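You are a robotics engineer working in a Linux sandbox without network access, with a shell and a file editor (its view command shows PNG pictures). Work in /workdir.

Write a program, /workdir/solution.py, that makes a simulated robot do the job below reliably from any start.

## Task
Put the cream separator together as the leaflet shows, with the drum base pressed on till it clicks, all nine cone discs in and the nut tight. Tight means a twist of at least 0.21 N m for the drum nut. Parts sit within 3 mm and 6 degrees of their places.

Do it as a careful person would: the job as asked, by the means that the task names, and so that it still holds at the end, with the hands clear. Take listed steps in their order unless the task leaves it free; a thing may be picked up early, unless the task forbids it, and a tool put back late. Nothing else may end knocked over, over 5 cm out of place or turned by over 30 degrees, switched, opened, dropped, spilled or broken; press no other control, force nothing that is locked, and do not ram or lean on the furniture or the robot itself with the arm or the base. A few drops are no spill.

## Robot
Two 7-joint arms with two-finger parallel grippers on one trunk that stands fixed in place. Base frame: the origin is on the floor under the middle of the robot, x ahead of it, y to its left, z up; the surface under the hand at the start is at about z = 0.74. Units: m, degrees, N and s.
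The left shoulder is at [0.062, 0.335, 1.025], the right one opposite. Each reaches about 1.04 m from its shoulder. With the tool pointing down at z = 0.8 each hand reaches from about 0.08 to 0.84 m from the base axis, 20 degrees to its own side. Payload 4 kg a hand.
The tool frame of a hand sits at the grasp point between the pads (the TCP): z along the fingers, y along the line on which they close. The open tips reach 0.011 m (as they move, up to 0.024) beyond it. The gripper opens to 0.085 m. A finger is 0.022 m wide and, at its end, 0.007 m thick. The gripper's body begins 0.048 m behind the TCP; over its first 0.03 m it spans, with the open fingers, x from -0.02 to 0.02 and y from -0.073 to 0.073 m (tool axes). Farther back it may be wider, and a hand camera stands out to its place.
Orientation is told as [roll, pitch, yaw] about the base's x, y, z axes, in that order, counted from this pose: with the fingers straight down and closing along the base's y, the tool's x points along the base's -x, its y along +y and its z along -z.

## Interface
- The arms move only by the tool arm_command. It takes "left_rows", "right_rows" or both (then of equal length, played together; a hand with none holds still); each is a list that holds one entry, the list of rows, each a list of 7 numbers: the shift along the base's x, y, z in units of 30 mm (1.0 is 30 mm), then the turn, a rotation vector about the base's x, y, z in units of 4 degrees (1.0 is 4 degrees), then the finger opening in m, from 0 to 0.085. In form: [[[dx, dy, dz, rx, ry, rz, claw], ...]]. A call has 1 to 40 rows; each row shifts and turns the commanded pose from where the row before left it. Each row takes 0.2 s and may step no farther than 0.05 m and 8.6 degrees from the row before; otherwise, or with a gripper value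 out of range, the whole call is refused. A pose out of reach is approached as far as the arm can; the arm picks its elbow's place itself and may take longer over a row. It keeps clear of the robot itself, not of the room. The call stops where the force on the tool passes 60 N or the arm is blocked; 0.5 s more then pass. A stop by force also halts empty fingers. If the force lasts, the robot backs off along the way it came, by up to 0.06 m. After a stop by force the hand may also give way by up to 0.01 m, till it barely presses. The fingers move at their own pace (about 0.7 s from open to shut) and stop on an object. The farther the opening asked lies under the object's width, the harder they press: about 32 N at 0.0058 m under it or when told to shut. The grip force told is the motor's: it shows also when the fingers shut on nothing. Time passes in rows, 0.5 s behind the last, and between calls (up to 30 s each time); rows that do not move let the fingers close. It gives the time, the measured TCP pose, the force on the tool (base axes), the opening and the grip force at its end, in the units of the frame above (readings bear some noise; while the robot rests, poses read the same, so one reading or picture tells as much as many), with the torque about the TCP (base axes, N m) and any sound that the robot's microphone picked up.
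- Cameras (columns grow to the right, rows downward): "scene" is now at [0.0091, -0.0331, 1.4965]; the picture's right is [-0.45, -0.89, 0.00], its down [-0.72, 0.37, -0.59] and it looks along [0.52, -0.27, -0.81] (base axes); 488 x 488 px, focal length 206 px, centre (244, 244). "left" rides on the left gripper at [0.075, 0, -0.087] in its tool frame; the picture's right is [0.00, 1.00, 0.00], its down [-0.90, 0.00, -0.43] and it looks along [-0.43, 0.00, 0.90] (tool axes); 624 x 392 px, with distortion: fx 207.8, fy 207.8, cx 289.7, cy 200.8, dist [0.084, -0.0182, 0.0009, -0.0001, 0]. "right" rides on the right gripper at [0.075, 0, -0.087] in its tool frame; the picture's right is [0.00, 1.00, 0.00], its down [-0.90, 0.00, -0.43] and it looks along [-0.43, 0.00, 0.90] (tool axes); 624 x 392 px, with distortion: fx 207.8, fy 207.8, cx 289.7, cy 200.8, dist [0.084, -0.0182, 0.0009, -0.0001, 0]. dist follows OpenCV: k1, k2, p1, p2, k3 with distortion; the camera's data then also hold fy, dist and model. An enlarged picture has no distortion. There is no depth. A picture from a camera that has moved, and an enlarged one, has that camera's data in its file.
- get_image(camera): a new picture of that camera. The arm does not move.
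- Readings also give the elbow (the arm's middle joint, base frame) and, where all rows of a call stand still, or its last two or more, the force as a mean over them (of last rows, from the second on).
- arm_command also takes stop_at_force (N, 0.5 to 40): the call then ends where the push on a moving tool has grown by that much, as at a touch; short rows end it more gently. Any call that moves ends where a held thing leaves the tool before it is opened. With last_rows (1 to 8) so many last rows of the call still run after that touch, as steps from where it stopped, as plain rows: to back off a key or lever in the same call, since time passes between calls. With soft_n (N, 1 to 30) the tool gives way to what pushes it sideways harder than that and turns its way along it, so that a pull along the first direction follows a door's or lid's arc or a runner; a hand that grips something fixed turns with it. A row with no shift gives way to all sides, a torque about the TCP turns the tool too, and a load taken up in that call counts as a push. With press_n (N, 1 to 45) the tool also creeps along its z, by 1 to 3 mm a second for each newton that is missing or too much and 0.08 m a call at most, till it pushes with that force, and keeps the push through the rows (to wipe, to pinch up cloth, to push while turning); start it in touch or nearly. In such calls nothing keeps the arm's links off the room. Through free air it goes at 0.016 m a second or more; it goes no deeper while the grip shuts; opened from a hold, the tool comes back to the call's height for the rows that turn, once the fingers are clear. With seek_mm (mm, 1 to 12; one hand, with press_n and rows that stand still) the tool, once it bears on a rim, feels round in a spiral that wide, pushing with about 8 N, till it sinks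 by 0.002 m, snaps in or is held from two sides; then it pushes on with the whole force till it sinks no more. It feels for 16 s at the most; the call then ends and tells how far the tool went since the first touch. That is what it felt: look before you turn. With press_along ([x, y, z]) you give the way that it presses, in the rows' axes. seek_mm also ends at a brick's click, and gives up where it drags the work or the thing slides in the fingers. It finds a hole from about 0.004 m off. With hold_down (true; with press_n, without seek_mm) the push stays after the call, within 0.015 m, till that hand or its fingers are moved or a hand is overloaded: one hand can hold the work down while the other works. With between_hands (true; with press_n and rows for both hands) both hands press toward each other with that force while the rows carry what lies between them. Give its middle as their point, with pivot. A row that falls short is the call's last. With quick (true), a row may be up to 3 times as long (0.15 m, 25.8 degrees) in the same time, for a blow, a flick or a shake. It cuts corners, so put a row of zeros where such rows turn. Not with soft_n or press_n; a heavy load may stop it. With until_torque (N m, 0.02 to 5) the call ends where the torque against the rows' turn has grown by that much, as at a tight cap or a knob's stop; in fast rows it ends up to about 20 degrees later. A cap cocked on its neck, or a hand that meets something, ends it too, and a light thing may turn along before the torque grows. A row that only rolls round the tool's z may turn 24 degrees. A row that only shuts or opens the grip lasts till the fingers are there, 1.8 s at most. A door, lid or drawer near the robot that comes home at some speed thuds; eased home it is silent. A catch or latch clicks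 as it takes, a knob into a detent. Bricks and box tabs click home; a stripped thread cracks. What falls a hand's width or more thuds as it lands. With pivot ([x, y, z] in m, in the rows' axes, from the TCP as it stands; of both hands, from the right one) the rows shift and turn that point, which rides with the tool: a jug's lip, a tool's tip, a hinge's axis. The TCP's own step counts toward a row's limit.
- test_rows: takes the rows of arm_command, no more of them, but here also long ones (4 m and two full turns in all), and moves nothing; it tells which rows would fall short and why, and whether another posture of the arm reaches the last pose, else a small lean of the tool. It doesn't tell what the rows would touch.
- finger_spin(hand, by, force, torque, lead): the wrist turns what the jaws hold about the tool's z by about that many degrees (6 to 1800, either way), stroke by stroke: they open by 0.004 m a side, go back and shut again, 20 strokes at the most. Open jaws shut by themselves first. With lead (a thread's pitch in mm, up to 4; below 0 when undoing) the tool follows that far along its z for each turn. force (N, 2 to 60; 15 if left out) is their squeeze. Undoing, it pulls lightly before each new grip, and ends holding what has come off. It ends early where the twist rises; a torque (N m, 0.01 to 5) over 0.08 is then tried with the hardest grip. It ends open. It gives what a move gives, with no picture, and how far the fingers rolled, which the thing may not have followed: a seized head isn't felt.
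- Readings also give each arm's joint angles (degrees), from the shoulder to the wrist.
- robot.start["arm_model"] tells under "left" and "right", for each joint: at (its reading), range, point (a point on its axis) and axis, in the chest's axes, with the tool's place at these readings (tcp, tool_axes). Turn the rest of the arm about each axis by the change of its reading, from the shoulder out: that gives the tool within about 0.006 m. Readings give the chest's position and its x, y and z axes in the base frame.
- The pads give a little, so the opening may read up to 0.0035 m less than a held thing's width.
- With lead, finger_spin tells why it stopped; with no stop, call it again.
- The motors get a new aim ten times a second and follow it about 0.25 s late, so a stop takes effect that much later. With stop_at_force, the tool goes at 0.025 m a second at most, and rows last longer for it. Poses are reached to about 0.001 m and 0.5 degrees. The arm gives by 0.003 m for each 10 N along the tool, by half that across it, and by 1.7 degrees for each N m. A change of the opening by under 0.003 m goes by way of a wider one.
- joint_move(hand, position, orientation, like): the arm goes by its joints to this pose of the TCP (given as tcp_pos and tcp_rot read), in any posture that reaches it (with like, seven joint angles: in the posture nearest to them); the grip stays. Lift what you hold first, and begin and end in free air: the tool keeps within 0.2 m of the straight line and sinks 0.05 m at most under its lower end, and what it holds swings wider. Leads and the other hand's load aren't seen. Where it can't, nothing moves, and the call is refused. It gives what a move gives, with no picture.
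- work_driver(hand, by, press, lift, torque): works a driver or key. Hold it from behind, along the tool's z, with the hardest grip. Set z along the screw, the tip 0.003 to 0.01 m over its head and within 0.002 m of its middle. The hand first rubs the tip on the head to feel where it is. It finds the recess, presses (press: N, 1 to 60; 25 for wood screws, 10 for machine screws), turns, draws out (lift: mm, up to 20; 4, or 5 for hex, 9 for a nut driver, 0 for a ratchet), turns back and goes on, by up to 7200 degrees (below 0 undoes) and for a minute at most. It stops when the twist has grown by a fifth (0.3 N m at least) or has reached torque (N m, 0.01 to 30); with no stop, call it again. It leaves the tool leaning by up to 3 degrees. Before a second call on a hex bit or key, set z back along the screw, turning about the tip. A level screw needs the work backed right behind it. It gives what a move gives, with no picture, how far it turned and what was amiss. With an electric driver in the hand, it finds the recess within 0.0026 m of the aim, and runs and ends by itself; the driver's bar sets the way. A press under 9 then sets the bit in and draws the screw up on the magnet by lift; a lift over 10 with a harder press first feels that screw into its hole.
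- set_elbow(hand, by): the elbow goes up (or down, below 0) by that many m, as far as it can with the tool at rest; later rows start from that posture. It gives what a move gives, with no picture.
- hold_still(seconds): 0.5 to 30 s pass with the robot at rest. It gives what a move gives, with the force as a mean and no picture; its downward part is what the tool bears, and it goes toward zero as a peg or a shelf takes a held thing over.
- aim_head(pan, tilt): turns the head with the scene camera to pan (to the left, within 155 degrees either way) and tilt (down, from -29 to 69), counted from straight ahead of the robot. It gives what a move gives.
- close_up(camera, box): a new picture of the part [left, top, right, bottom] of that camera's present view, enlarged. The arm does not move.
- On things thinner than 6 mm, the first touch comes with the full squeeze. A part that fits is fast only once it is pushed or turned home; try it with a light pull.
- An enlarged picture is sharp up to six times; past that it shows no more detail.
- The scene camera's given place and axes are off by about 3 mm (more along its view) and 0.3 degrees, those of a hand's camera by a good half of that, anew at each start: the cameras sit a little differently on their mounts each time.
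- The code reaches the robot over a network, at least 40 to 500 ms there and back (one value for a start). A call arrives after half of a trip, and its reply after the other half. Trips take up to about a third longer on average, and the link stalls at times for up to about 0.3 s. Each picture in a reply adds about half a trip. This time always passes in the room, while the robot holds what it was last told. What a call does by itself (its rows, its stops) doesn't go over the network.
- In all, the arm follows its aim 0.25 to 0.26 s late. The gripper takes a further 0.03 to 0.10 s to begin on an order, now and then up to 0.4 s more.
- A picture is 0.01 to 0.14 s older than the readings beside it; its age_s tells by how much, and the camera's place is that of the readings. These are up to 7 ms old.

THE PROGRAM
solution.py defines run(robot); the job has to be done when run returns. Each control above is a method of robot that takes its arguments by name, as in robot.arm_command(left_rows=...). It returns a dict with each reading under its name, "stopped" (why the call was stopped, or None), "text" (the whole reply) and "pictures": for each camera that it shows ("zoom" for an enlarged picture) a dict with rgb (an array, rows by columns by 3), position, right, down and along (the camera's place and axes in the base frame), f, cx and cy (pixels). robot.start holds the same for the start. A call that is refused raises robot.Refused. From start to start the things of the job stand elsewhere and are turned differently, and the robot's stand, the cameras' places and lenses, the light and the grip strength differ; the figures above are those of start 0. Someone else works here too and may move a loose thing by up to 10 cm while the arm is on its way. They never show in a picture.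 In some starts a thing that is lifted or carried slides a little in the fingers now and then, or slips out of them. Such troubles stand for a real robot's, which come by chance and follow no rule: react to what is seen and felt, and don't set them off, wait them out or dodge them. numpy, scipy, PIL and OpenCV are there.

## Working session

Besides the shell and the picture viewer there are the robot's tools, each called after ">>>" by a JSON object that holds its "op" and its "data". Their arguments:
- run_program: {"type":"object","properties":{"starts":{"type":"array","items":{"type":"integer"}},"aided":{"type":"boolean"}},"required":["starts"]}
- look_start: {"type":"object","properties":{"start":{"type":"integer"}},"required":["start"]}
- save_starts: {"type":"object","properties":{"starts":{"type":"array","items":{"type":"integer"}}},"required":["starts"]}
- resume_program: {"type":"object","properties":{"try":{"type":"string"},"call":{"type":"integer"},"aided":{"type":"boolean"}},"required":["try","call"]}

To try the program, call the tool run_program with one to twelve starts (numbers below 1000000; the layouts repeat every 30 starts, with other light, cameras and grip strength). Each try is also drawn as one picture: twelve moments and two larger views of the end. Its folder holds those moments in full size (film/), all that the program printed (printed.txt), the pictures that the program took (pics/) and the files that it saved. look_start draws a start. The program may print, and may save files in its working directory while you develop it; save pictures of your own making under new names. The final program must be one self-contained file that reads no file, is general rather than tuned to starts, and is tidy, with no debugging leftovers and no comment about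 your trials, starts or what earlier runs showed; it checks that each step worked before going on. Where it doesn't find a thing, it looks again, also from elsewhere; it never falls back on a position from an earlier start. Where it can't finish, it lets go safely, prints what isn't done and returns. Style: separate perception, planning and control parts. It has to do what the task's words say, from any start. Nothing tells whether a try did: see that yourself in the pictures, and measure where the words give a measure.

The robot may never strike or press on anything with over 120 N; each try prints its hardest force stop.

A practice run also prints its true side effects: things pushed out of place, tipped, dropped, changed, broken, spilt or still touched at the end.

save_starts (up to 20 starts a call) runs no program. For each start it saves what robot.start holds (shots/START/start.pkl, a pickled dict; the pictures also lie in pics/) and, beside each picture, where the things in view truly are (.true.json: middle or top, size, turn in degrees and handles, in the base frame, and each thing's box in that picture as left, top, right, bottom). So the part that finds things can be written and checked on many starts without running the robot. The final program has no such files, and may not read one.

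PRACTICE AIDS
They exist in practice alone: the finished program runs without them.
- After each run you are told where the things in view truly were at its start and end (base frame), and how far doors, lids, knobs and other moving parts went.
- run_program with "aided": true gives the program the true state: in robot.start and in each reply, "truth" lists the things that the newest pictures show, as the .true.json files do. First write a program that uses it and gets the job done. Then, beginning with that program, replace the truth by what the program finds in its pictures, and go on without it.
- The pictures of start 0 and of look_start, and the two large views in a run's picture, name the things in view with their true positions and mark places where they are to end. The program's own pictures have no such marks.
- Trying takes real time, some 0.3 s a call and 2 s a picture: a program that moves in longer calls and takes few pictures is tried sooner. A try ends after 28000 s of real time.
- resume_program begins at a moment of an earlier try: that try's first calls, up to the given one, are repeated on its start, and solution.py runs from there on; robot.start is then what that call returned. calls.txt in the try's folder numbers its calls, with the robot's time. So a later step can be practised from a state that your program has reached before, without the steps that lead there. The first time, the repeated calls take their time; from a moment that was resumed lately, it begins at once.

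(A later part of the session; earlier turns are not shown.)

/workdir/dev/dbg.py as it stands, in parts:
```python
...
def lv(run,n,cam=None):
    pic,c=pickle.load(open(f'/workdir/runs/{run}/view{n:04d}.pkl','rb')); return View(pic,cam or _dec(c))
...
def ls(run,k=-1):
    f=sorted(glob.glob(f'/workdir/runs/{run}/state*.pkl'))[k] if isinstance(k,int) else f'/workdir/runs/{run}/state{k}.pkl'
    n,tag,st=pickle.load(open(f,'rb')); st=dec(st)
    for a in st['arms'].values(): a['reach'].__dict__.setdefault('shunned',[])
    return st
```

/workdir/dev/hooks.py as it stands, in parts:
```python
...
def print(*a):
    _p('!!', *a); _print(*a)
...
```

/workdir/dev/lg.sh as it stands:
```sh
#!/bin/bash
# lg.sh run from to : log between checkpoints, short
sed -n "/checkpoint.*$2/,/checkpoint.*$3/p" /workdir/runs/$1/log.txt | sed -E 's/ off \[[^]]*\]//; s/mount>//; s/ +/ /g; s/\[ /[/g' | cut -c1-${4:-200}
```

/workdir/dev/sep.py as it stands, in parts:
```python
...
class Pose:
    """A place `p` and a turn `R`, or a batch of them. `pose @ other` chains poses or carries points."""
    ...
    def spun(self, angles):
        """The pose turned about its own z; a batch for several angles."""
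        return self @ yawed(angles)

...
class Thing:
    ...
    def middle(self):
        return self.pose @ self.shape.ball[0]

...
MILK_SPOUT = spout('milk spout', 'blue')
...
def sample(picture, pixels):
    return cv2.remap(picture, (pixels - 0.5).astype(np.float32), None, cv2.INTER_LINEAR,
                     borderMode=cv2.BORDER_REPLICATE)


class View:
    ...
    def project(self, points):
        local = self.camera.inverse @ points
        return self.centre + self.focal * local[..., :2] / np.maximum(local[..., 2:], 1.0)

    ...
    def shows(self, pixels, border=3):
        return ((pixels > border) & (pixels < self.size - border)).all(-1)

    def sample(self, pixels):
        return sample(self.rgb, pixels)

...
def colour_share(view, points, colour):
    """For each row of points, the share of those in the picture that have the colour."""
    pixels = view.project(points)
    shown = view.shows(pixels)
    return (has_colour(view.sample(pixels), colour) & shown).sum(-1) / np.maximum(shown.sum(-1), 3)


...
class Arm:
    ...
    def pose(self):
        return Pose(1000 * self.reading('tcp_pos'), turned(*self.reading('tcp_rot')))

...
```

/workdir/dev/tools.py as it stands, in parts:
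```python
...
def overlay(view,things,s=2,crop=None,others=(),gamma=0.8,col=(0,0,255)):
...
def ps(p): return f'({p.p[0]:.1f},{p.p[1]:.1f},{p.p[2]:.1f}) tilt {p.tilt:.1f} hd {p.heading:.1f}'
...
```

```bash
cd /workdir/dev; grep -E "^(##|!!)" ../runs/019_start6/log.txt; bash lg.sh 019_start6 "milk spout" "float chamber" 200 | head -70
```

```text
## placed drum base (0.2,0.0,61.2 t0.0 h0.0) right
## placed sealing ring (0.9,0.2,67.1 t0.0 h0.0) right
## placed cone disc (0.2,-0.2,74.7 t0.0 h-0.0) right
## placed cone disc (0.1,0.2,78.7 t0.0 h-0.0) right
## placed cone disc (-0.4,0.0,82.6 t0.0 h0.0) left
## placed cone disc (0.1,-0.4,86.4 t0.0 h0.0) left
## placed cone disc (0.0,-0.4,90.6 t0.0 h0.0) left
## placed cone disc (0.5,0.0,94.2 t0.0 h0.0) left
## placed cone disc (-0.2,0.3,98.2 t0.0 h0.0) left
## placed cone disc (0.3,-0.2,102.1 t0.0 h-0.0) left
## placed cone disc (0.4,0.8,106.4 t0.0 h-0.0) left
## placed top disc (0.6,0.3,109.7 t0.0 h0.0) left
!! Setback: the fingers missed the drum hood.
!! Setback: the drum hood is not where it was.
## placed drum hood (0.2,0.6,69.7 t0.0 h0.0) right
## placed milk spout (0.0,0.1,102.7 t0.0 h-49.1) right
## placed cream spout (0.6,-0.1,129.0 t0.0 h48.8) right
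## placed float chamber (0.7,-0.4,155.0 t0.0 h0.0) right
## placed float (0.4,0.7,165.3 t0.0 h-0.0) right
## placed bowl (0.8,-0.5,181.8 t0.0 h-0.0) right
## placed plug (1.3,-0.9,191.1 t0.0 h-0.2) right
== checkpoint 248 milk spout
249 666s ine_up>travel>travel>command r [532.8 -262.5 864.8] [0 1 138] F [0.1 0. -1.3] w70.6 q [9 96 -6 50 -44] 
 fit measure [250] milk spout (497.7,-302.9,748.1 t0.1 h2.6) step [-0.5 -0.7 -1.4 0.3 0.9 -0.7] m0.85 s0.96
251 668s unt>fetch>take>glide>command r [534.4 -262.6 848.1] [0 0 138] F [0. -0.2 1.5] w16.8 q [9 96 -7 48 -44] 
252 671s ount>fetch>take>feel>command r [534.2 -262.6 793.3] [0 0 138] F [-0.3 -0.1 -0.7] w16.8 q [8 99 -8 41 -43] {'stop_at_force': 5.0} 
253 673s tch>take>set_fingers>command r [534.2 -262.6 793.8] [0 0 138] F [-0.3 -0.9 0.1] w2.7 q [8 99 -8 41 -43] 
254 682s >stage>travel>travel>command r [537.8 -221.7 965.7] [0 0 -94] F [-0.2 -0.6 -0.9] w2.7 q [-24 83 13 69 63] 
255 684s >stage>travel>travel>command r [545.3 -121.9 964.2] [0 0 -94] F [1.1 0.5 -1. ] w2.7 q [-24 75 14 72 53] 
 fit measure_load [256] milk spout (597.7,-124.4,918.0 t0.8 h131.5) step [-1.6 0.5 -0.1 0.1 0.5 0.3] m0.79 s0.75
 fit measure_load [256] milk spout (597.5,-124.3,918.2 t1.0 h130.6) step [-1.7 0.6 0.1 0.1 0.6 -0.6] m0.79 s0.75
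 fit follow_stack [256] separator base (598.8,-125.7,740.2 t0.0 h-178.5) step [-0.3 0.1 0.2 -0. -0. 0.2] m0.82 s0.31
257 686s t>insert>stage>glide>command r [546.2 -123.2 964.5] [0 0 -94] F [-1.4 -1.2 -0.2] w2.7 q [-24 76 14 72 53] 
258 689s nt>insert>lower>feel>command r [545.7 -122.7 929.4] [0 0 -94] F [0.7 -0.4 0.5] w2.7 q [-23 79 15 66 52] {'stop_at_force': 4.0} 
259 693s nt>insert>lower>feel>command r [545.6 -123.4 888.6] [0 0 -94] F [-0.7 -0.1 -0.1] w2.7 q [-22 83 16 60 51] {'stop_at_force': 4.0} stopped in row 19 (right hand): TOUCH; 
 fit measure_load [260] milk spout (598.4,-126.0,843.0 t0.0 h132.3) step [-0.2 0.2 -0.2 -0.1 -0. 0.8] m0.80 s0.72
 fit measure_load [260] milk spout (598.4,-126.0,843.0 t0.0 h133.2) step [-0.2 0.2 -0.1 -0.1 0. 1.7] m0.81 s0.72
261 695s e>let_go>set_fingers>command r [545.6 -123.3 888.5] [0 0 -94] F [-0.7 -0.4 -0.1] w12.0 q [-22 82 16 61 50] 
262 698s t>release>rise>glide>command r [545.6 -123.2 942.7] [0 0 -94] F [0.1 0.4 0.2] w12.0 q [-23 78 15 69 52] 
263 699s on_stack>set_fingers>command r [545.6 -123.3 942.5] [0 0 -94] F [0. -0.4 -0.2] w85.1 q [-23 78 15 69 52] 
 fit locate_on_stack [264] milk spout (598.9,-125.8,842.7 t0.2 h132.4) step [0. -0.1 -0.4 -0.2 -0.1 0.9] m0.83 s0.97
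## placed milk spout (0.0,0.1,102.7 t0.0 h-49.1) right
== checkpoint 264 cream spout
265 706s ine_up>travel>travel>command r [423.2 -532.8 865.6] [-4 4 176] F [-0.1 0.4 0.3] w70.5 q [0 109 -9 43 36] 
 fit measure [266] cream spout (424.1,-583.6,745.8 t6.6 h101.3) step [0.2 0.4 -0.8 0.3 -0.6 0.4] m0.94 s0.94
267 709s unt>fetch>take>glide>command r [423.2 -534. 850.6] [-4 5 176] F [0.3 -0.1 0.4] w16.9 q [0 111 -10 39 38] 
268 712s ount>fetch>take>feel>command r [423.4 -533.2 795.1] [-4 5 176] F [0. 0.5 -0.1] w16.9 q [-2 114 -11 30 39] {'stop_at_force': 5.0} 
269 714s tch>take>set_fingers>command r [423.4 -533.2 795.3] [-4 5 176] F [0.5 -0.8 -0.9] w3.5 q [-2 114 -11 30 39] 
270 723s >stage>travel>travel>command r [523.6 -252.5 963.9] [0 0 -53] F [0.7 -0.9 -0.7] w3.5 q [-36 87 19 68 101] 
271 725s >stage>travel>travel>command r [555.5 -157.9 964.2] [0 0 -53] F [-0.7 0.1 -0.3] w3.5 q [-35 76 21 73 92] 
 fit measure_load [272] cream spout (598.6,-125.5,918.8 t0.2 h-127.8) step [-0.4 -0.1 -0.4 0. 0.2 0.6] m0.92 s0.70
 fit follow_stack [272] milk spout (598.7,-125.7,842.9 t0.0 h132.5) step [-0.1 0.1 0.2 -0. -0. 0.1] m0.75 s0.77
273 727s t>insert>stage>glide>command r [554.9 -156.9 965. ] [0 0 -54] F [0.2 -0.7 -0.1] w3.5 q [-35 76 21 73 91] 
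274 729s nt>insert>lower>feel>command r [555.3 -157.5 926. ] [0 0 -54] F [-1.1 0.2 -0.5] w3.5 q [-34 80 22 67 90] {'stop_at_force': 4.0} 
275 732s nt>insert>lower>feel>command r [555.3 -157.6 914.2] [0 0 -54] F [0.3 -0.3 0.3] w3.5 q [-33 81 23 65 90] {'stop_at_force': 4.0} stopped in row 8 (right hand): TOUCH; 
 fit measure_load [276] cream spout (598.4,-125.4,868.9 t0.2 h-128.2) step [-0.3 0.3 0.3 0. -0. 0.2] m0.92 s0.70
277 734s e>let_go>set_fingers>command r [555.3 -157.4 914.1] [0 0 -54] F [0. -1.3 -0.1] w12.6 q [-33 81 23 66 89] 
278 735s t>release>rise>glide>command r [554.5 -157.4 946.1] [0 0 -54] F [-0.6 -0.7 0.3] w12.6 q [-34 78 22 70 90] 
279 737s on_stack>set_fingers>command r [554.4 -157.4 946. ] [0 0 -54] F [0.3 -0.6 0.1] w85.5 q [-34 78 22 70 90] 
 fit locate_on_stack [280] cream spout (598.1,-125.5,869.0 t0.1 h-129.6) step [-0.6 0.2 0.3 0.1 0.1 -1.2] m0.95 s0.92
## placed cream spout (0.6,-0.1,129.0 t0.0 h48.8) right
== checkpoint 280 float chamber
```

View /workdir/runs/019_start6/film.png

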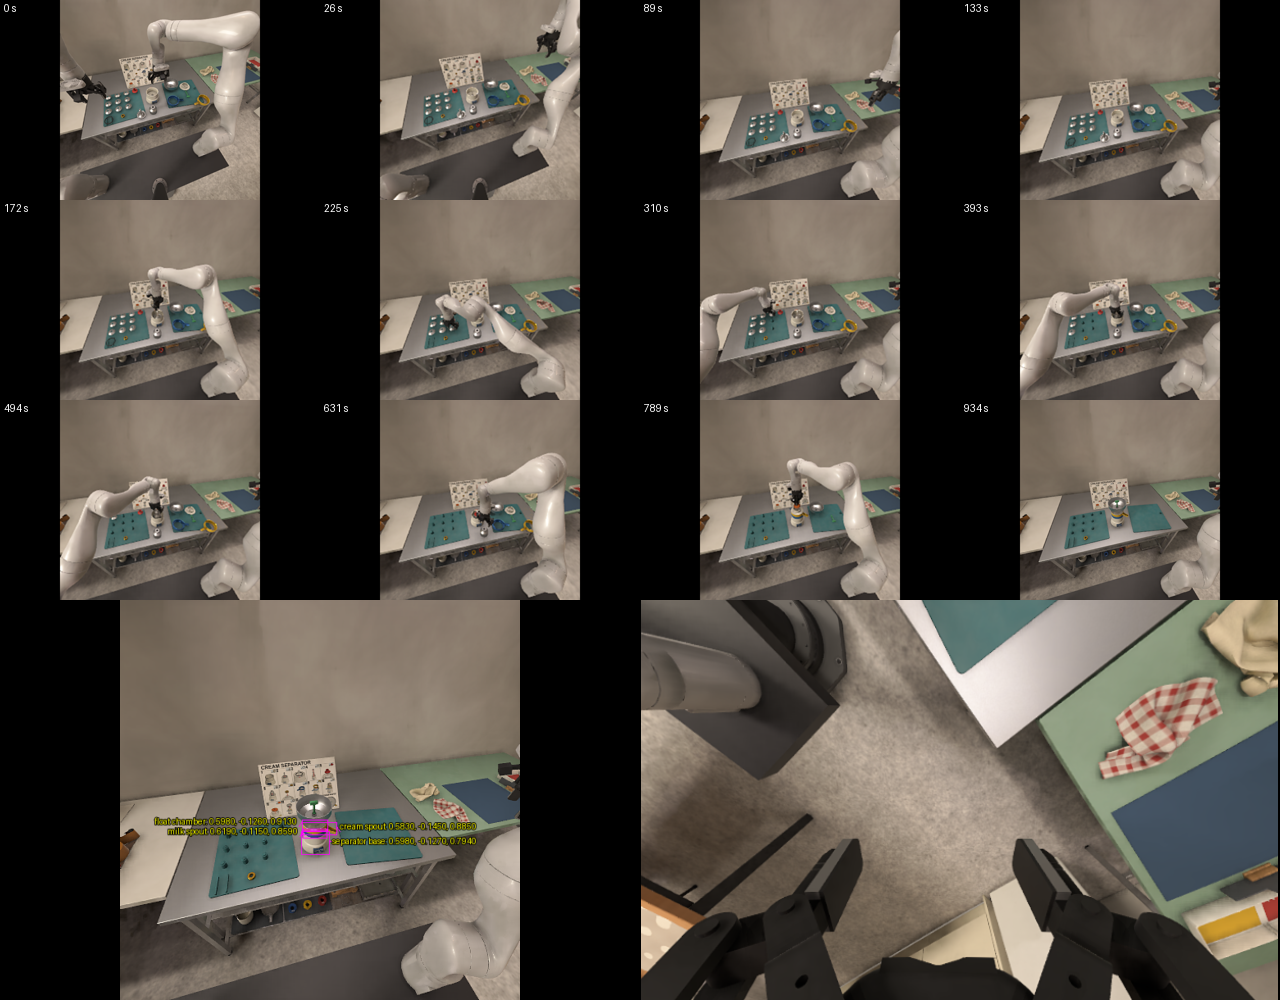

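```bash
cd /workdir/dev; cat > t5.py <<'EOF'
from dbg import *
np.set_printoptions(precision=2,suppress=True,linewidth=200)
run='019_start6'
print(sorted(glob.glob(f'/workdir/runs/{run}/view00*.pkl'))[:8])
st=ls(run,0); sp=[t for t in st['bench'].loose if t.shape is MILK_SPOUT][0]; print(ps(sp.pose))
ims=[]
for f in sorted(glob.glob(f'/workdir/runs/{run}/view00*.pkl'))[:4]+[f'view0250.pkl']:
    n=int(f[-8:-4]); v=lv(run,n)
    px=v.project(sp.middle[None])
    if not v.shows(px)[0]: continue
    marks=list(product((70, 80, 90, 98), (-6, 0, 6), (13,)))
    poses=[Pose(sp.pose.p).spun(y) for y in range(-180,180,10)]
    print(n,colour_share(v,np.array([p@marks for p in poses]),'blue'))
    for y in (2,-97,60):
        c=v.sample(v.project((Pose(sp.pose.p).spun(y)@marks)[None])); print(y,np.median(cv2.cvtColor(c/np.float32(255),cv2.COLOR_RGB2HSV)[0],0))
    ims.append(overlay(v,[sp],crop=420))
cv2.imwrite('/workdir/v/a.png',np.hstack(ims))
EOF
python3 t5.py; bash lg.sh 019_start6 "drum hood" "drum nut" 200 | head -24;  bash lg.sh 019_start6 "bowl" "end" 200 | head -64
```

```text
['/workdir/runs/019_start6/view0002.pkl', '/workdir/runs/019_start6/view0005.pkl', '/workdir/runs/019_start6/view0007.pkl', '/workdir/runs/019_start6/view0009.pkl', '/workdir/runs/019_start6/view0011.pkl', '/workdir/runs/019_start6/view0013.pkl', '/workdir/runs/019_start6/view0015.pkl', '/workdir/runs/019_start6/view0017.pkl']
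(497.8,-303.1,751.1) tilt 0.9 hd -96.1
7 [0.   0.   0.   0.   0.   0.   0.   0.08 0.83 0.58 0.   0.   0.   0.   0.   0.   0.   0.   0.   0.   0.   0.   0.   0.   0.   0.   0.   0.   0.   0.   0.   0.   0.   0.   0.   0.  ]
2 [190.99   0.35   0.46]
-97 [218.13   0.46   0.38]
60 [208.62   0.07   0.9 ]
250 [0.   0.   0.   0.   0.   0.   0.   0.08 0.75 0.58 0.   0.   0.   0.   0.   0.   0.   0.   0.   0.   0.   0.   0.   0.   0.   0.   0.   0.   0.   0.   0.   0.   0.   0.   0.   0.  ]
2 [190.76   0.34   0.4 ]
-97 [215.49   0.62   0.28]
60 [218.86   0.07   0.71]
== checkpoint 216 drum hood
217 584s e>park>travel>travel>command l [332.7 552.8 1148.3] [0 3 131] F [0. 1.1 0.6] w84.9 q [20 83 -4 93 93] 
218 587s e>park>travel>travel>command l [290.1 659.8 1149.4] [0 0 130] F [0.2 -0.9 -1. ] w84.9 q [27 74 -6 94 111] 
219 596s ine_up>travel>travel>command r [455.3 -94. 895.8] [0 0 -135] F [0.9 0.5 -0.3] w70.6 q [-16 97 10 54 5] 
 fit measure [220] drum hood (455.7,-93.1,740.3 t0.1 h0.0) step [-0.5 0.7 0.1 0.2 0.5 -0. ] m0.96 s0.77
221 598s unt>fetch>take>glide>command r [456.3 -93.3 880.5] [0 0 -135] F [-0.3 0.8 0.7] w54.4 q [-16 97 10 52 5] 
222 601s ount>fetch>take>feel>command r [455.9 -93.2 825.5] [0 0 -135] F [0.8 0.7 0.2] w54.4 q [-14 101 12 44 3] {'stop_at_force': 5.0} 
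223 602s tch>take>set_fingers>command r [455.8 -93.3 825.6] [0 0 -135] F [-0.8 0.4 -0.2] w30.7 q [-14 101 12 44 3] 
224 604s tch>take>set_fingers>command r [455.9 -93.4 825.5] [0 0 -135] F [0.6 0.6 0.8] w54.4 q [-14 101 12 44 3] 
!! Setback: the fingers missed the drum hood.
225 605s et_clear>set_fingers>command r [455.9 -93.3 825.5] [0 0 -135] F [0.4 0.6 -0.4] w58.5 q [-14 101 12 44 3] 
226 607s get_clear>rise>glide>command r [455.5 -93.3 889.1] [0 0 -135] F [-0.4 -0.2 0.3] w58.5 q [-16 97 10 53 5] 
== checkpoint 226 drum hood
227 612s ine_up>travel>travel>command r [455.4 -92.9 895.1] [0 0 135] F [-0.1 0.1 -0.7] w70.3 q [8 97 -5 54 -71] 
 fit measure [228] drum hood (460.0,-101.0,741.2 t1.3 h0.0) step [4.4 -7.8 0.9 -1.2 -0.6 0. ] m0.23 s0.77
!! Setback: the drum hood is not where it was.
229 614s et_clear>set_fingers>command r [455.5 -93. 895.1] [0 0 135] F [0.6 0.2 0.2] w74.4 q [8 97 -5 54 -71] 
== checkpoint 229 drum hood
230 618s to_see>travel>travel>command r [466.6 -102.6 1022.5] [0 0 135] F [0.3 0.2 0. ] w85.1 q [9 83 -3 75 -71] 
 fit look_for [231] drum hood (456.5,-154.1,739.9 t0.2 h0.0) step [0. 0. -0.2 0. 0. 0. ] m0.93 s0.76
 fit look_for [231] milk spout (498.3,-302.2,749.6 t1.0 h3.2) step [0.1 0.1 0.2 0. -0.1 -0. ] m1.00 s0.38
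 fit look_for [231] bowl (689.1,-350.3,749.3 t0.2 h-0.0) step [0. 0. 0. 0. 0. 0.] m0.00 s0.00
 fit look_for [231] float chamber (649.7,-499.5,750.5 t0.2 h-0.0) step [0. 0. 0. 0. 0. 0.] m0.00 s0.00
 fit look_for [231] cream spout (423.9,-584.0,746.7 t5.9 h100.9) step [0. 0. 0. 0. 0. 0.] m0.00 s0.00
== checkpoint 310 bowl
311 806s ine_up>travel>travel>command r [651.8 -285.3 892.8] [0 0 -150] F [0. 0.1 0.2] w70.4 q [1 66 0 68 26] 
 fit measure [312] bowl (688.6,-349.5,747.9 t0.0 h-0.0) step [-0.5 0.8 -1.4 0.1 0.1 -0. ] m0.96 s0.93
313 808s unt>fetch>take>glide>command r [651.2 -285.1 877.7] [0 0 -150] F [0.7 0. 0.6] w16.3 q [1 67 0 66 26] 
314 811s ount>fetch>take>feel>command r [651.4 -285.2 822.5] [0 0 -150] F [-0.1 0.5 0.3] w16.3 q [0 71 -1 58 26] {'stop_at_force': 5.0} 
315 813s tch>take>set_fingers>command r [651.8 -285.3 823.4] [0 0 -150] F [0.8 -1.7 0.9] w3.2 q [0 71 0 58 26] 
316 820s >stage>travel>travel>command r [559.7 -61.8 1028.5] [0 1 -148] F [0.3 -0.6 -2.4] w2.9 q [-2 58 1 85 3] 
 fit measure_load [317] bowl (594.7,-122.3,951.2 t2.0 h0.4) step [-3.8 2.5 -2. 1.7 1.1 -1.3] m0.82 s0.77
 fit measure_load [317] bowl (594.7,-122.2,951.3 t2.0 h0.5) step [-3.8 2.7 -1.9 1.8 1.1 -1.2] m0.83 s0.77
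 fit follow_stack [317] float chamber (597.9,-124.7,895.0 t0.0 h-178.4) step [-0.3 0.4 -0. -0. 0. 0. ] m0.94 s0.07
318 822s t>insert>stage>glide>command r [560.8 -62.2 1027.9] [2 1 -147] F [0.6 -0.2 -1. ] w2.9 q [-1 58 3 85 3] 
319 823s nt>insert>lower>feel>command r [560.4 -63.2 1011. ] [2 0 -147] F [0. 0.3 -2.1] w2.9 q [-1 61 3 82 3] {'stop_at_force': 4.0} 
320 826s nt>insert>lower>feel>command r [560.5 -63.2 996.6] [2 0 -147] F [-0.4 0.1 -2.1] w2.9 q [-1 63 3 79 3] {'stop_at_force': 4.0} stopped in row 9 (right hand): TOUCH; 
 fit measure_load [321] bowl (598.0,-125.2,922.3 t0.2 h1.5) step [0.2 0.1 0.6 -0.3 -0.2 0.1] m0.80 s0.77
 fit measure_load [321] bowl (598.0,-125.2,922.3 t0.2 h1.5) step [0.2 0.2 0.6 -0.2 -0.2 0.1] m0.79 s0.77
322 828s e>let_go>set_fingers>command r [560.5 -63.1 996.5] [2 1 -147] F [0. 0.2 0.5] w11.9 q [-2 63 3 79 3] 
323 830s t>release>rise>glide>command r [560.9 -62.9 1038.2] [2 1 -147] F [0.7 -0.2 0.7] w11.9 q [-2 57 3 86 4] 
324 832s on_stack>set_fingers>command r [560.7 -62.9 1038.9] [2 0 -147] F [-0.1 -0.6 -0.1] w85.2 q [-2 56 3 86 4] 
 fit locate_on_stack [325] bowl (598.1,-125.0,921.8 t0.1 h-178.4) step [-0. 0.1 -0.2 -0.1 0. 0. ] m0.93 s0.90
## placed bowl (0.8,-0.5,181.8 t0.0 h-0.0) right
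== checkpoint 325 plug
326 839s to_see>travel>travel>command r [519.8 -489.3 859.4] [0 0 -150] F [-0.3 1.2 -0.1] w85.2 q [3 94 -2 50 51] 
 fit measure [327] plug (585.3,-477.7,757.0 t92.7 h11.8) step [-0.9 -0.1 -2.8 -1. 1.7 -0.1] m0.89 s0.91
328 843s ine_up>travel>travel>command r [512.8 -473. 841.8] [-1 3 176] F [-0.9 0.7 -0.5] w70.3 q [12 100 -12 44 25] 
 fit measure [329] plug (585.5,-477.8,756.6 t92.5 h-7.6) step [0.2 -0. -0.5 -0.9 0.3 -0. ] m0.93 s0.84
330 845s elsewhere>take>glide>command r [513.7 -472.6 827.2] [0 3 176] F [0.4 0.5 1.1] w43.3 q [12 101 -12 41 25] 
331 848s _elsewhere>take>feel>command r [514.5 -473.2 776.2] [0 2 176] F [-0.9 0.6 0.3] w43.3 q [10 103 -13 34 26] {'stop_at_force': 5.0} 
332 849s lsewhere>take>settle>command r [514.5 -473. 776.6] [0 2 176] F [-0.7 0.2 0.3] w43.3 q [10 103 -13 34 26] 
333 851s lsewhere>take>settle>command r [514.5 -473. 776.5] [0 2 176] F [-0.3 -0.2 -0.8] w43.3 q [10 103 -13 34 26] 
334 852s lsewhere>take>settle>command r [513.5 -472.6 776.7] [0 2 176] F [-0.5 0. 0.3] w43.3 q [10 103 -13 34 26] 
335 854s _elsewhere>take>feel>command r [513.5 -473. 770.5] [0 2 176] F [0. 0.3 0.7] w43.3 q [10 103 -13 33 26] {'stop_at_force': 2.5} stopped in row 7 (right hand): TOUCH; 
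336 856s ere>take>set_fingers>command r [514. -473.5 771.5] [0 3 176] F [-0.5 -1.7 2.4] w34.1 q [10 103 -13 34 26] 
337 862s t_down>travel>travel>command r [559.5 -448.8 815.9] [0 3 60] F [-0.8 0.3 0.7] w34.1 q [45 91 -36 57 -78] 
 fit measure_load [338] plug (523.9,-510.1,801.0 t92.8 h-120.5) step [-0.2 1. -0.3 -0.3 0. 0.3] m0.94 s0.84
339 864s where>put_down>glide>command r [559.2 -449.5 817.1] [0 3 60] F [-0.3 -0.4 0. ] w34.1 q [46 91 -36 57 -78] 
340 866s >put_down>lower>feel>command r [559.4 -448.9 796.1] [0 3 60] F [0.2 0.5 -0.5] w34.1 q [44 91 -38 55 -78] {'stop_at_force': 4.0} 
341 869s >put_down>lower>feel>command r [560.1 -449.4 772.3] [0 3 60] F [-0.2 1. 0.9] w34.1 q [43 92 -39 52 -77] {'stop_at_force': 4.0} 
342 870s e>let_go>set_fingers>command r [560.1 -449.3 772.6] [0 3 60] F [0. 0.1 -0.2] w42.9 q [43 92 -39 52 -77] 
343 873s n>release>rise>glide>command r [559.5 -449.6 828.2] [0 3 60] F [-0.1 1.5 -0.1] w42.9 q [46 90 -35 58 -79] 
344 875s up>travel>travel>raise_elbow set_elbow r [559.7 -449.6 828.2] [0 3 60] F [-0.3 0.4 -0.6] w42.9 q [21 89 -14 52 -96] {'by': 0.03559573001772651} 
345 884s ine_up>travel>travel>command r [565. -438.4 841.8] [-1 -45 -129] F [0. -0.1 0.1] w70.1 q [-8 56 36 97 35] 
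346 886s ine_up>travel>travel>command r [565.3 -438.2 842.1] [0 -48 -120] F [-0.6 -0.4 0.1] w70.1 q [-8 63 41 93 37] 
 fit measure [347] plug (523.3,-510.9,756.7 t92.9 h-123.2) step [-0.7 -0.5 -0.7 -0. 0.1 -0.2] m0.88 s0.76
348 888s unt>fetch>take>glide>command r [565.5 -438.7 827.3] [0 -48 -120] F [-0.4 0. 0.6] w42.7 q [-8 63 41 92 36] 
349 891s ount>fetch>take>feel>command r [565.6 -438.8 776. ] [0 -48 -120] F [-0.8 0. 0.9] w42.7 q [-7 63 41 88 34] {'stop_at_force': 5.0} 
350 893s ount>fetch>take>feel>command r [565.3 -438.7 770.9] [0 -48 -120] F [0.4 -0.1 2.4] w42.7 q [-7 63 41 87 34] {'stop_at_force': 2.5} stopped in row 7 (right hand): TOUCH; 
351 895s tch>take>set_fingers>command r [566. -438.3 771.7] [0 -48 -120] F [-0.4 0.8 2.5] w33.9 q [-7 62 41 88 34] 
352 905s >stage>travel>travel>command r [572.1 -281.9 1030.4] [0 22 -165] F [0.4 0.1 -0.1] w33.9 q [-17 96 0 47 11] 
353 910s >stage>travel>travel>command r [579.4 -125.3 1098.1] [0 45 -179] F [0.5 -0.6 -0.1] w33.9 q [-2 103 41 34 -60] 
 fit measure_load [354] plug (598.5,-123.6,1012.5 t0.3 h1.4) step [0.6 0.9 -2.1 -0.3 0.1 -0.2] m0.83 s0.57
 fit measure_load [354] plug (598.6,-123.6,1011.8 t0.4 h1.3) step [0.6 0.9 -2.9 -0.4 0.2 -0.3] m0.84 s0.57
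 fit follow_stack [354] bowl (598.1,-124.9,921.9 t0.0 h-178.4) step [0. 0. 0.1 0. 0. -0. ] m0.96 s0.64
355 912s t>insert>stage>glide>command r [578.7 -127.5 1100.2] [-1 45 -179] F [-0.4 0.1 -0.6] w33.9 q [-2 103 41 34 -59] 
356 915s nt>insert>lower>feel>command r [579.3 -127.5 1037.7] [-1 45 -179] F [-0.4 -1. 0.5] w33.9 q [3 111 54 24 -75] {'stop_at_force': 4.0} 
357 917s >insert>lower>settle>command r [579.3 -127.4 1037.8] [-1 45 -179] F [0.3 -0.3 -0.7] w33.9 q [3 111 54 24 -75] 
358 918s >insert>lower>settle>command r [579.3 -126.9 1036.8] [0 45 -179] F [-0.6 -1. -1. ] w33.9 q [4 110 54 26 -75] 
359 921s nt>insert>lower>feel>command r [578.5 -126.1 1015.4] [0 45 -179] F [0. 0.6 0.4] w33.9 q [6 113 61 23 -83] {'stop_at_force': 4.0} stopped in row 11 (right hand): TOUCH; 
 fit measure_load [360] plug (597.4,-124.7,929.7 t0.4 h1.3) step [-0.2 -0.2 -0.1 0.1 0.2 -0.1] m0.88 s0.56
361 923s e>let_go>set_fingers>command r [578.5 -126.1 1015.4] [0 45 -179] F [-1.1 1.3 0. ] w42.6 q [6 113 61 23 -83] 
362 925s t>release>rise>glide>command r [579. -126.8 1057.1] [0 45 -179] F [-0.3 0.6 -0.1] w42.6 q [2 108 49 28 -70] 
363 926s on_stack>set_fingers>command r [578.9 -126.8 1056.6] [0 45 -179] F [0.8 -0.8 -0.1] w84.9 q [2 108 50 28 -70] 
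 fit locate_on_stack [364] plug (597.6,-124.5,931.1 t0.1 h-178.6) step [-0.6 0.4 -0.7 -0. 0.1 -0.2] m0.93 s0.54
## placed plug (1.3,-0.9,191.1 t0.0 h-0.2) right
== checkpoint 364 end
```

View /workdir/v/a.png

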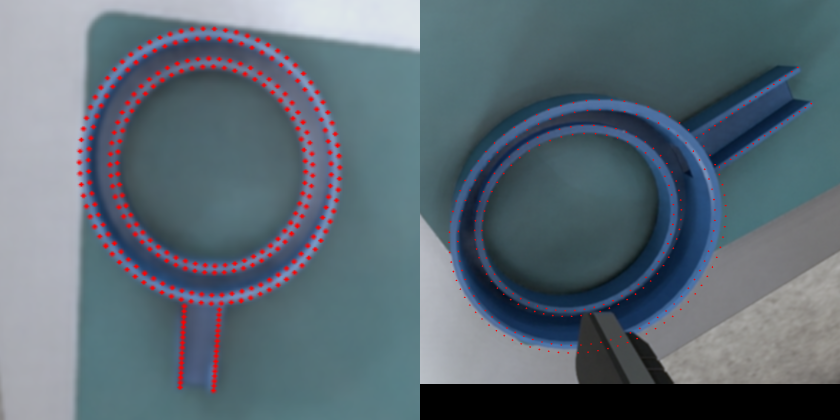

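```bash
cd /workdir/dev; grep -E "^(##|!!|==)" ../runs/019_start7/log.txt | grep -A3 -B2 '!!'; n=$(grep -n '!! Set' ../runs/019_start7/log.txt | head -1 | cut -d: -f1); sed -n "$((n-5)),$((n+42))p" ../runs/019_start7/log.txt | sed -E 's/ +/ /g; s/\[ /[/g' | cut -c1-210 | grep -v "m0.00"; grep -E "^##" ../runs/019_start7/log.txt | tail -n 6;  bash lg.sh 019_start7 "plug" "end" 200 | tail -n 16
```

```text
## placed cone disc (-0.0,0.1,98.0 t0.0 h0.0) right
== checkpoint 179 cone disc
!! Setback: the cone disc left the fingers.
== checkpoint 187 cone disc
## placed cone disc (0.8,0.3,101.9 t0.0 h0.0) right
== checkpoint 217 cone disc
 fit measure [181] cone disc (449.1,175.9,765.3 t0.2 h-49.3) step [0.4 1.4 0.2 0. -0.2 -0. ] m0.99 s1.00
182 424s unt>fetch>take>glide>command r [449.6 176.7 831. ] [0 0 -154] F [-0.7 0. -0.6] w72.1 q [-16 56 15 68 -35] 
183 427s ount>fetch>take>feel>command r [449.9 175.7 775.4] [0 0 -154] F [-0.1 0.4 -0.5] w72.1 q [-17 59 17 62 -36] {'stop_at_force': 5.0} 
184 429s tch>take>set_fingers>command r [449.3 175.7 775.7] [0 0 -154] F [-1.3 0.1 0.2] w57.8 q [-17 59 17 62 -36] 
185 435s >stage>travel>travel>command r [499. -195.7 928.9] [0 0 -151] F [0. -0.2 -0.1] w50.0 q [-22 94 12 60 1] stopped in row 29 (right hand): the held thing left the tool; the commanded pose is now the measu
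!! Setback: the cone disc left the fingers.
186 437s et_clear>set_fingers>command r [499.4 -194.8 928.5] [0 0 -151] F [0.6 -0.1 0.3] w53.5 q [-22 94 12 60 1] 
187 438s get_clear>rise>glide>command r [498.9 -194.7 938.3] [0 0 -151] F [0.1 0. -0.7] w54.0 q [-22 93 12 61 1] 
== checkpoint 187 cone disc
188 439s on_stack>set_fingers>command r [498.9 -194.8 938.1] [0 0 -151] F [0. 0.5 0.8] w85.3 q [-22 93 12 61 1] 
 fit locate_on_stack [189] cone disc (503.1,-223.7,837.9 t0.1 h179.2) step [0.2 0.1 -4.2 -0.1 -0. -0. ] m0.90 s0.81
190 441s to_see>travel>travel>command r [476.9 -237.1 954.5] [0 0 -150] F [-0.4 -1.4 0. ] w85.3 q [-23 97 10 61 8] 
 fit locate_on_stack [189, 191] cone disc (503.0,-223.8,837.6 t0.2 h179.2) step [0. -0.1 -4.6 -0.2 0.1 -0. ] m0.90 s0.86
192 447s to_see>travel>travel>command r [452.3 -333. 921.9] [0 0 -45] F [-0.1 0.2 -0.3] w85.3 q [-47 106 23 57 112] 
193 448s ee>travel>travel>raise_elbow set_elbow r [452.4 -333.5 921.8] [0 0 -45] F [0.3 0.2 -0.1] w85.3 q [-27 107 12 54 124] {'by': 0.018056002954440827} 
 fit locate_on_stack [189, 191, 194] cone disc (503.0,-223.8,837.7 t0.1 h179.2) step [0.1 -0. -4.4 -0.1 0.1 -0. ] m0.90 s0.86
195 458s to_see>travel>travel>command r [429.9 -142.5 922.3] [0 0 75] F [-0.2 0.6 0.3] w85.3 q [23 104 -11 55 -120] 
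196 460s to_see>travel>travel>command r [428.1 -131. 922.2] [0 0 60] F [0.2 0.5 0.7] w85.3 q [28 104 -13 56 -135] 
 fit locate_on_stack [189, 191, 194, 197] cone disc (503.0,-223.8,837.7 t0.2 h179.2) step [0.1 -0.1 -4.4 -0.1 0.1 -0. ] m0.88 s0.86
 fit locate_on_stack [189, 191, 194, 197] cone disc (503.0,-223.8,837.7 t0.2 h179.2) step [0.1 -0.1 -4.4 -0.2 0.1 -0. ] m0.88 s0.86
 fit locate_on_stack [189, 191, 194, 197] cone disc (503.0,-223.8,837.7 t0.2 h179.2) step [0.1 -0.1 -14.4 -0.2 0.1 -0. ] m0.89 s0.86
 fit locate_on_stack [189, 191, 194, 197] cone disc (510.2,-219.7,861.4 t8.1 h179.1) step [7.3 4.1 -5.7 -8.1 0.2 -0.1] m0.26 s0.91
 fit locate_on_stack [189, 191, 194, 197] cone disc (500.7,-222.0,877.7 t10.3 h179.0) step [-2.3 1.7 -8.3 -4.3 9.4 0.1] m0.18 s0.91
198 466s to_see>travel>travel>command r [500.9 -238.2 1021.5] [0 0 75] F [0.2 1. 0.7] w85.3 q [29 86 -11 75 -106] 
 fit look_for [199] bowl (578.5,-412.3,748.1 t0.1 h-0.0) step [0. 0. -0. 0. -0. 0.] m0.99 s0.45
 fit look_for [199] float (643.4,-244.9,738.9 t0.4 h-0.0) step [-0.1 -0. -1.3 -0. 0. -0. ] m1.00 s0.76
 fit look_for [199] cone disc (484.6,-112.2,752.6 t1.1 h0.0) step [-0. 0.8 -1.2 0.2 0. -0. ] m0.81 s1.00
 fit look_for [199] milk spout (382.6,-399.2,749.6 t1.0 h-85.9) step [-0.4 1.4 -0.3 -0.5 -0.2 0.3] m1.00 s0.24
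 fit look_for [199] top disc (618.6,-89.8,765.5 t0.6 h0.0) step [-1.8 0.8 -0.6 -0.1 0.2 0. ] m1.00 s0.21
 fit look_for [199] separator base (502.8,-223.7,740.0 t0.1 h179.6) step [-0.3 -0.1 -0. -0. -0.1 0.4] m0.82 s0.61
200 484s ine_up>travel>travel>command r [485.9 -113.8 884.6] [0 -1 -120] F [-0.3 0.1 0.2] w70.5 q [-6 93 6 55 28] 
201 485s ine_up>travel>travel>command r [484.5 -112.2 838.4] [0 -1 -120] F [-0.1 0.7 0.8] w70.5 q [-6 96 6 48 27] 
 fit measure [202] cone disc (485.2,-108.5,748.4 t0.1 h-0.0) step [0.6 4.4 -5.4 1.3 -0.2 -0. ] m0.98 s1.00
203 487s unt>fetch>take>glide>command r [485.8 -108.9 823.2] [0 0 -120] F [0. 0.3 0.9] w67.1 q [-6 97 6 45 28] 
204 490s ount>fetch>take>feel>command r [485.2 -108.2 770.1] [0 0 -120] F [0.1 -0.2 0.1] w67.1 q [-6 99 7 37 27] {'stop_at_force': 5.0} 
205 490s nt>fetch>take>settle>command r [485.3 -108.2 770.5] [0 0 -120] F [-0.9 0.9 -0.4] w67.1 q [-6 99 7 37 27] 
206 492s ount>fetch>take>feel>command r [485.3 -108.2 765.1] [0 0 -120] F [-0.5 -0.1 0.1] w67.6 q [-6 99 7 37 27] {'stop_at_force': 2.5} stopped in row 6 (right hand): TOUCH; 
207 494s tch>take>set_fingers>command r [485.2 -106.8 767.8] [0 0 -120] F [-2.4 1.7 6.1] w56.7 q [-6 99 7 37 27] 
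208 499s >stage>travel>travel>command r [502.5 -222. 938.2] [0 0 -121] F [-0.5 -0.3 -0.3] w56.7 q [-8 94 4 60 42] 
 fit measure_load [209] cone disc (502.2,-221.8,918.3 t0.2 h-1.0) step [-0.3 1.9 -0.4 -0.2 0.1 -0. ] m0.86 s0.98
 fit follow_stack [209] drum base (503.2,-223.4,801.1 t0.0 h179.2) step [0.2 0.3 0.1 0. 0. 0. ] m0.85 s0.40
210 501s t>insert>stage>glide>command r [502.7 -223.9 938.1] [0 0 -121] F [-0.5 -0.6 -0.2] w56.7 q [-8 94 4 60 43] 
211 502s nt>insert>lower>feel>command r [503. -223.9 910.2] [0 0 -121] F [-0.3 -0.2 0.1] w56.7 q [-8 97 4 55 42] {'stop_at_force': 4.0} 
## placed milk spout (-0.0,0.5,102.5 t0.0 h-50.1) right
## placed cream spout (-0.1,0.2,128.8 t0.0 h49.9) right
## placed float chamber (1.1,0.8,154.9 t0.0 h-0.0) right
## placed float (0.3,0.9,165.1 t0.0 h-0.0) right
## placed bowl (1.1,1.3,181.6 t0.0 h0.0) right
## placed plug (1.2,1.9,190.8 t0.0 h-0.3) right
373 812s >stage>travel>travel>command r [484.2 -224.6 1098.2] [-1 45 179] F [0. 0. 0.5] w33.9 q [-11 121 36 30 -53] 
374 813s >stage>travel>travel>command r [483.3 -224.5 1098.2] [-1 45 179] F [0.2 -0.2 -0.6] w33.9 q [-11 121 36 30 -53] 
 fit measure_load [375] plug (502.9,-224.0,1013.3 t1.0 h-0.7) step [1. 0.5 -1.2 0.9 -0.4 0.2] m0.71 s0.61
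 fit measure_load [375] plug (503.0,-224.4,1010.2 t0.1 h-0.9) step [1.1 0.1 -4.2 -0.1 0.1 0. ] m0.75 s0.56
 fit follow_stack [375] bowl (502.2,-224.7,921.7 t0.0 h179.3) step [-0.1 -0. 0.1 -0. 0. -0. ] m0.97 s0.64
376 815s t>insert>stage>glide>command r [483.4 -223.7 1099.7] [1 45 180] F [0. -0.3 -0.3] w33.9 q [-11 120 37 31 -53] 
377 818s nt>insert>lower>feel>command r [483.1 -223.9 1036.7] [1 45 180] F [0.9 0.4 -0.4] w33.9 q [-16 129 59 23 -78] {'stop_at_force': 4.0} 
378 821s nt>insert>lower>feel>command r [483. -224.3 1014.8] [1 45 180] F [-0.1 -0.3 0.1] w33.9 q [-17 132 72 22 -92] {'stop_at_force': 4.0} stopped in row 11 (right hand): TOUCH; 
 fit measure_load [379] plug (502.3,-225.8,929.3 t1.5 h-1.1) step [0.1 -0.5 -0.5 -1.4 0.5 -0.3] m0.84 s0.58
 fit measure_load [379] plug (502.2,-225.8,929.2 t1.6 h-1.1) step [-0.1 -0.5 -0.6 -1.4 0.6 -0.3] m0.85 s0.56
380 822s e>let_go>set_fingers>command r [483. -224.3 1014.8] [1 45 180] F [0. 0.8 0.4] w43.2 q [-17 132 72 22 -92] 
381 824s t>release>rise>glide>command r [483.1 -224.3 1056.3] [1 45 180] F [-0.5 0.1 -0.6] w43.2 q [-15 126 50 25 -68] 
382 826s on_stack>set_fingers>command r [483. -224.3 1056. ] [1 45 180] F [-0.2 -0.5 0.1] w85.3 q [-15 126 50 25 -68] 
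 fit locate_on_stack [383] plug (502.1,-225.3,930.8 t0.1 h179.0) step [-0. -0.6 -0.9 -0.1 0. -0.3] m0.93 s0.54
## placed plug (1.2,1.9,190.8 t0.0 h-0.3) right
== checkpoint 383 end
```

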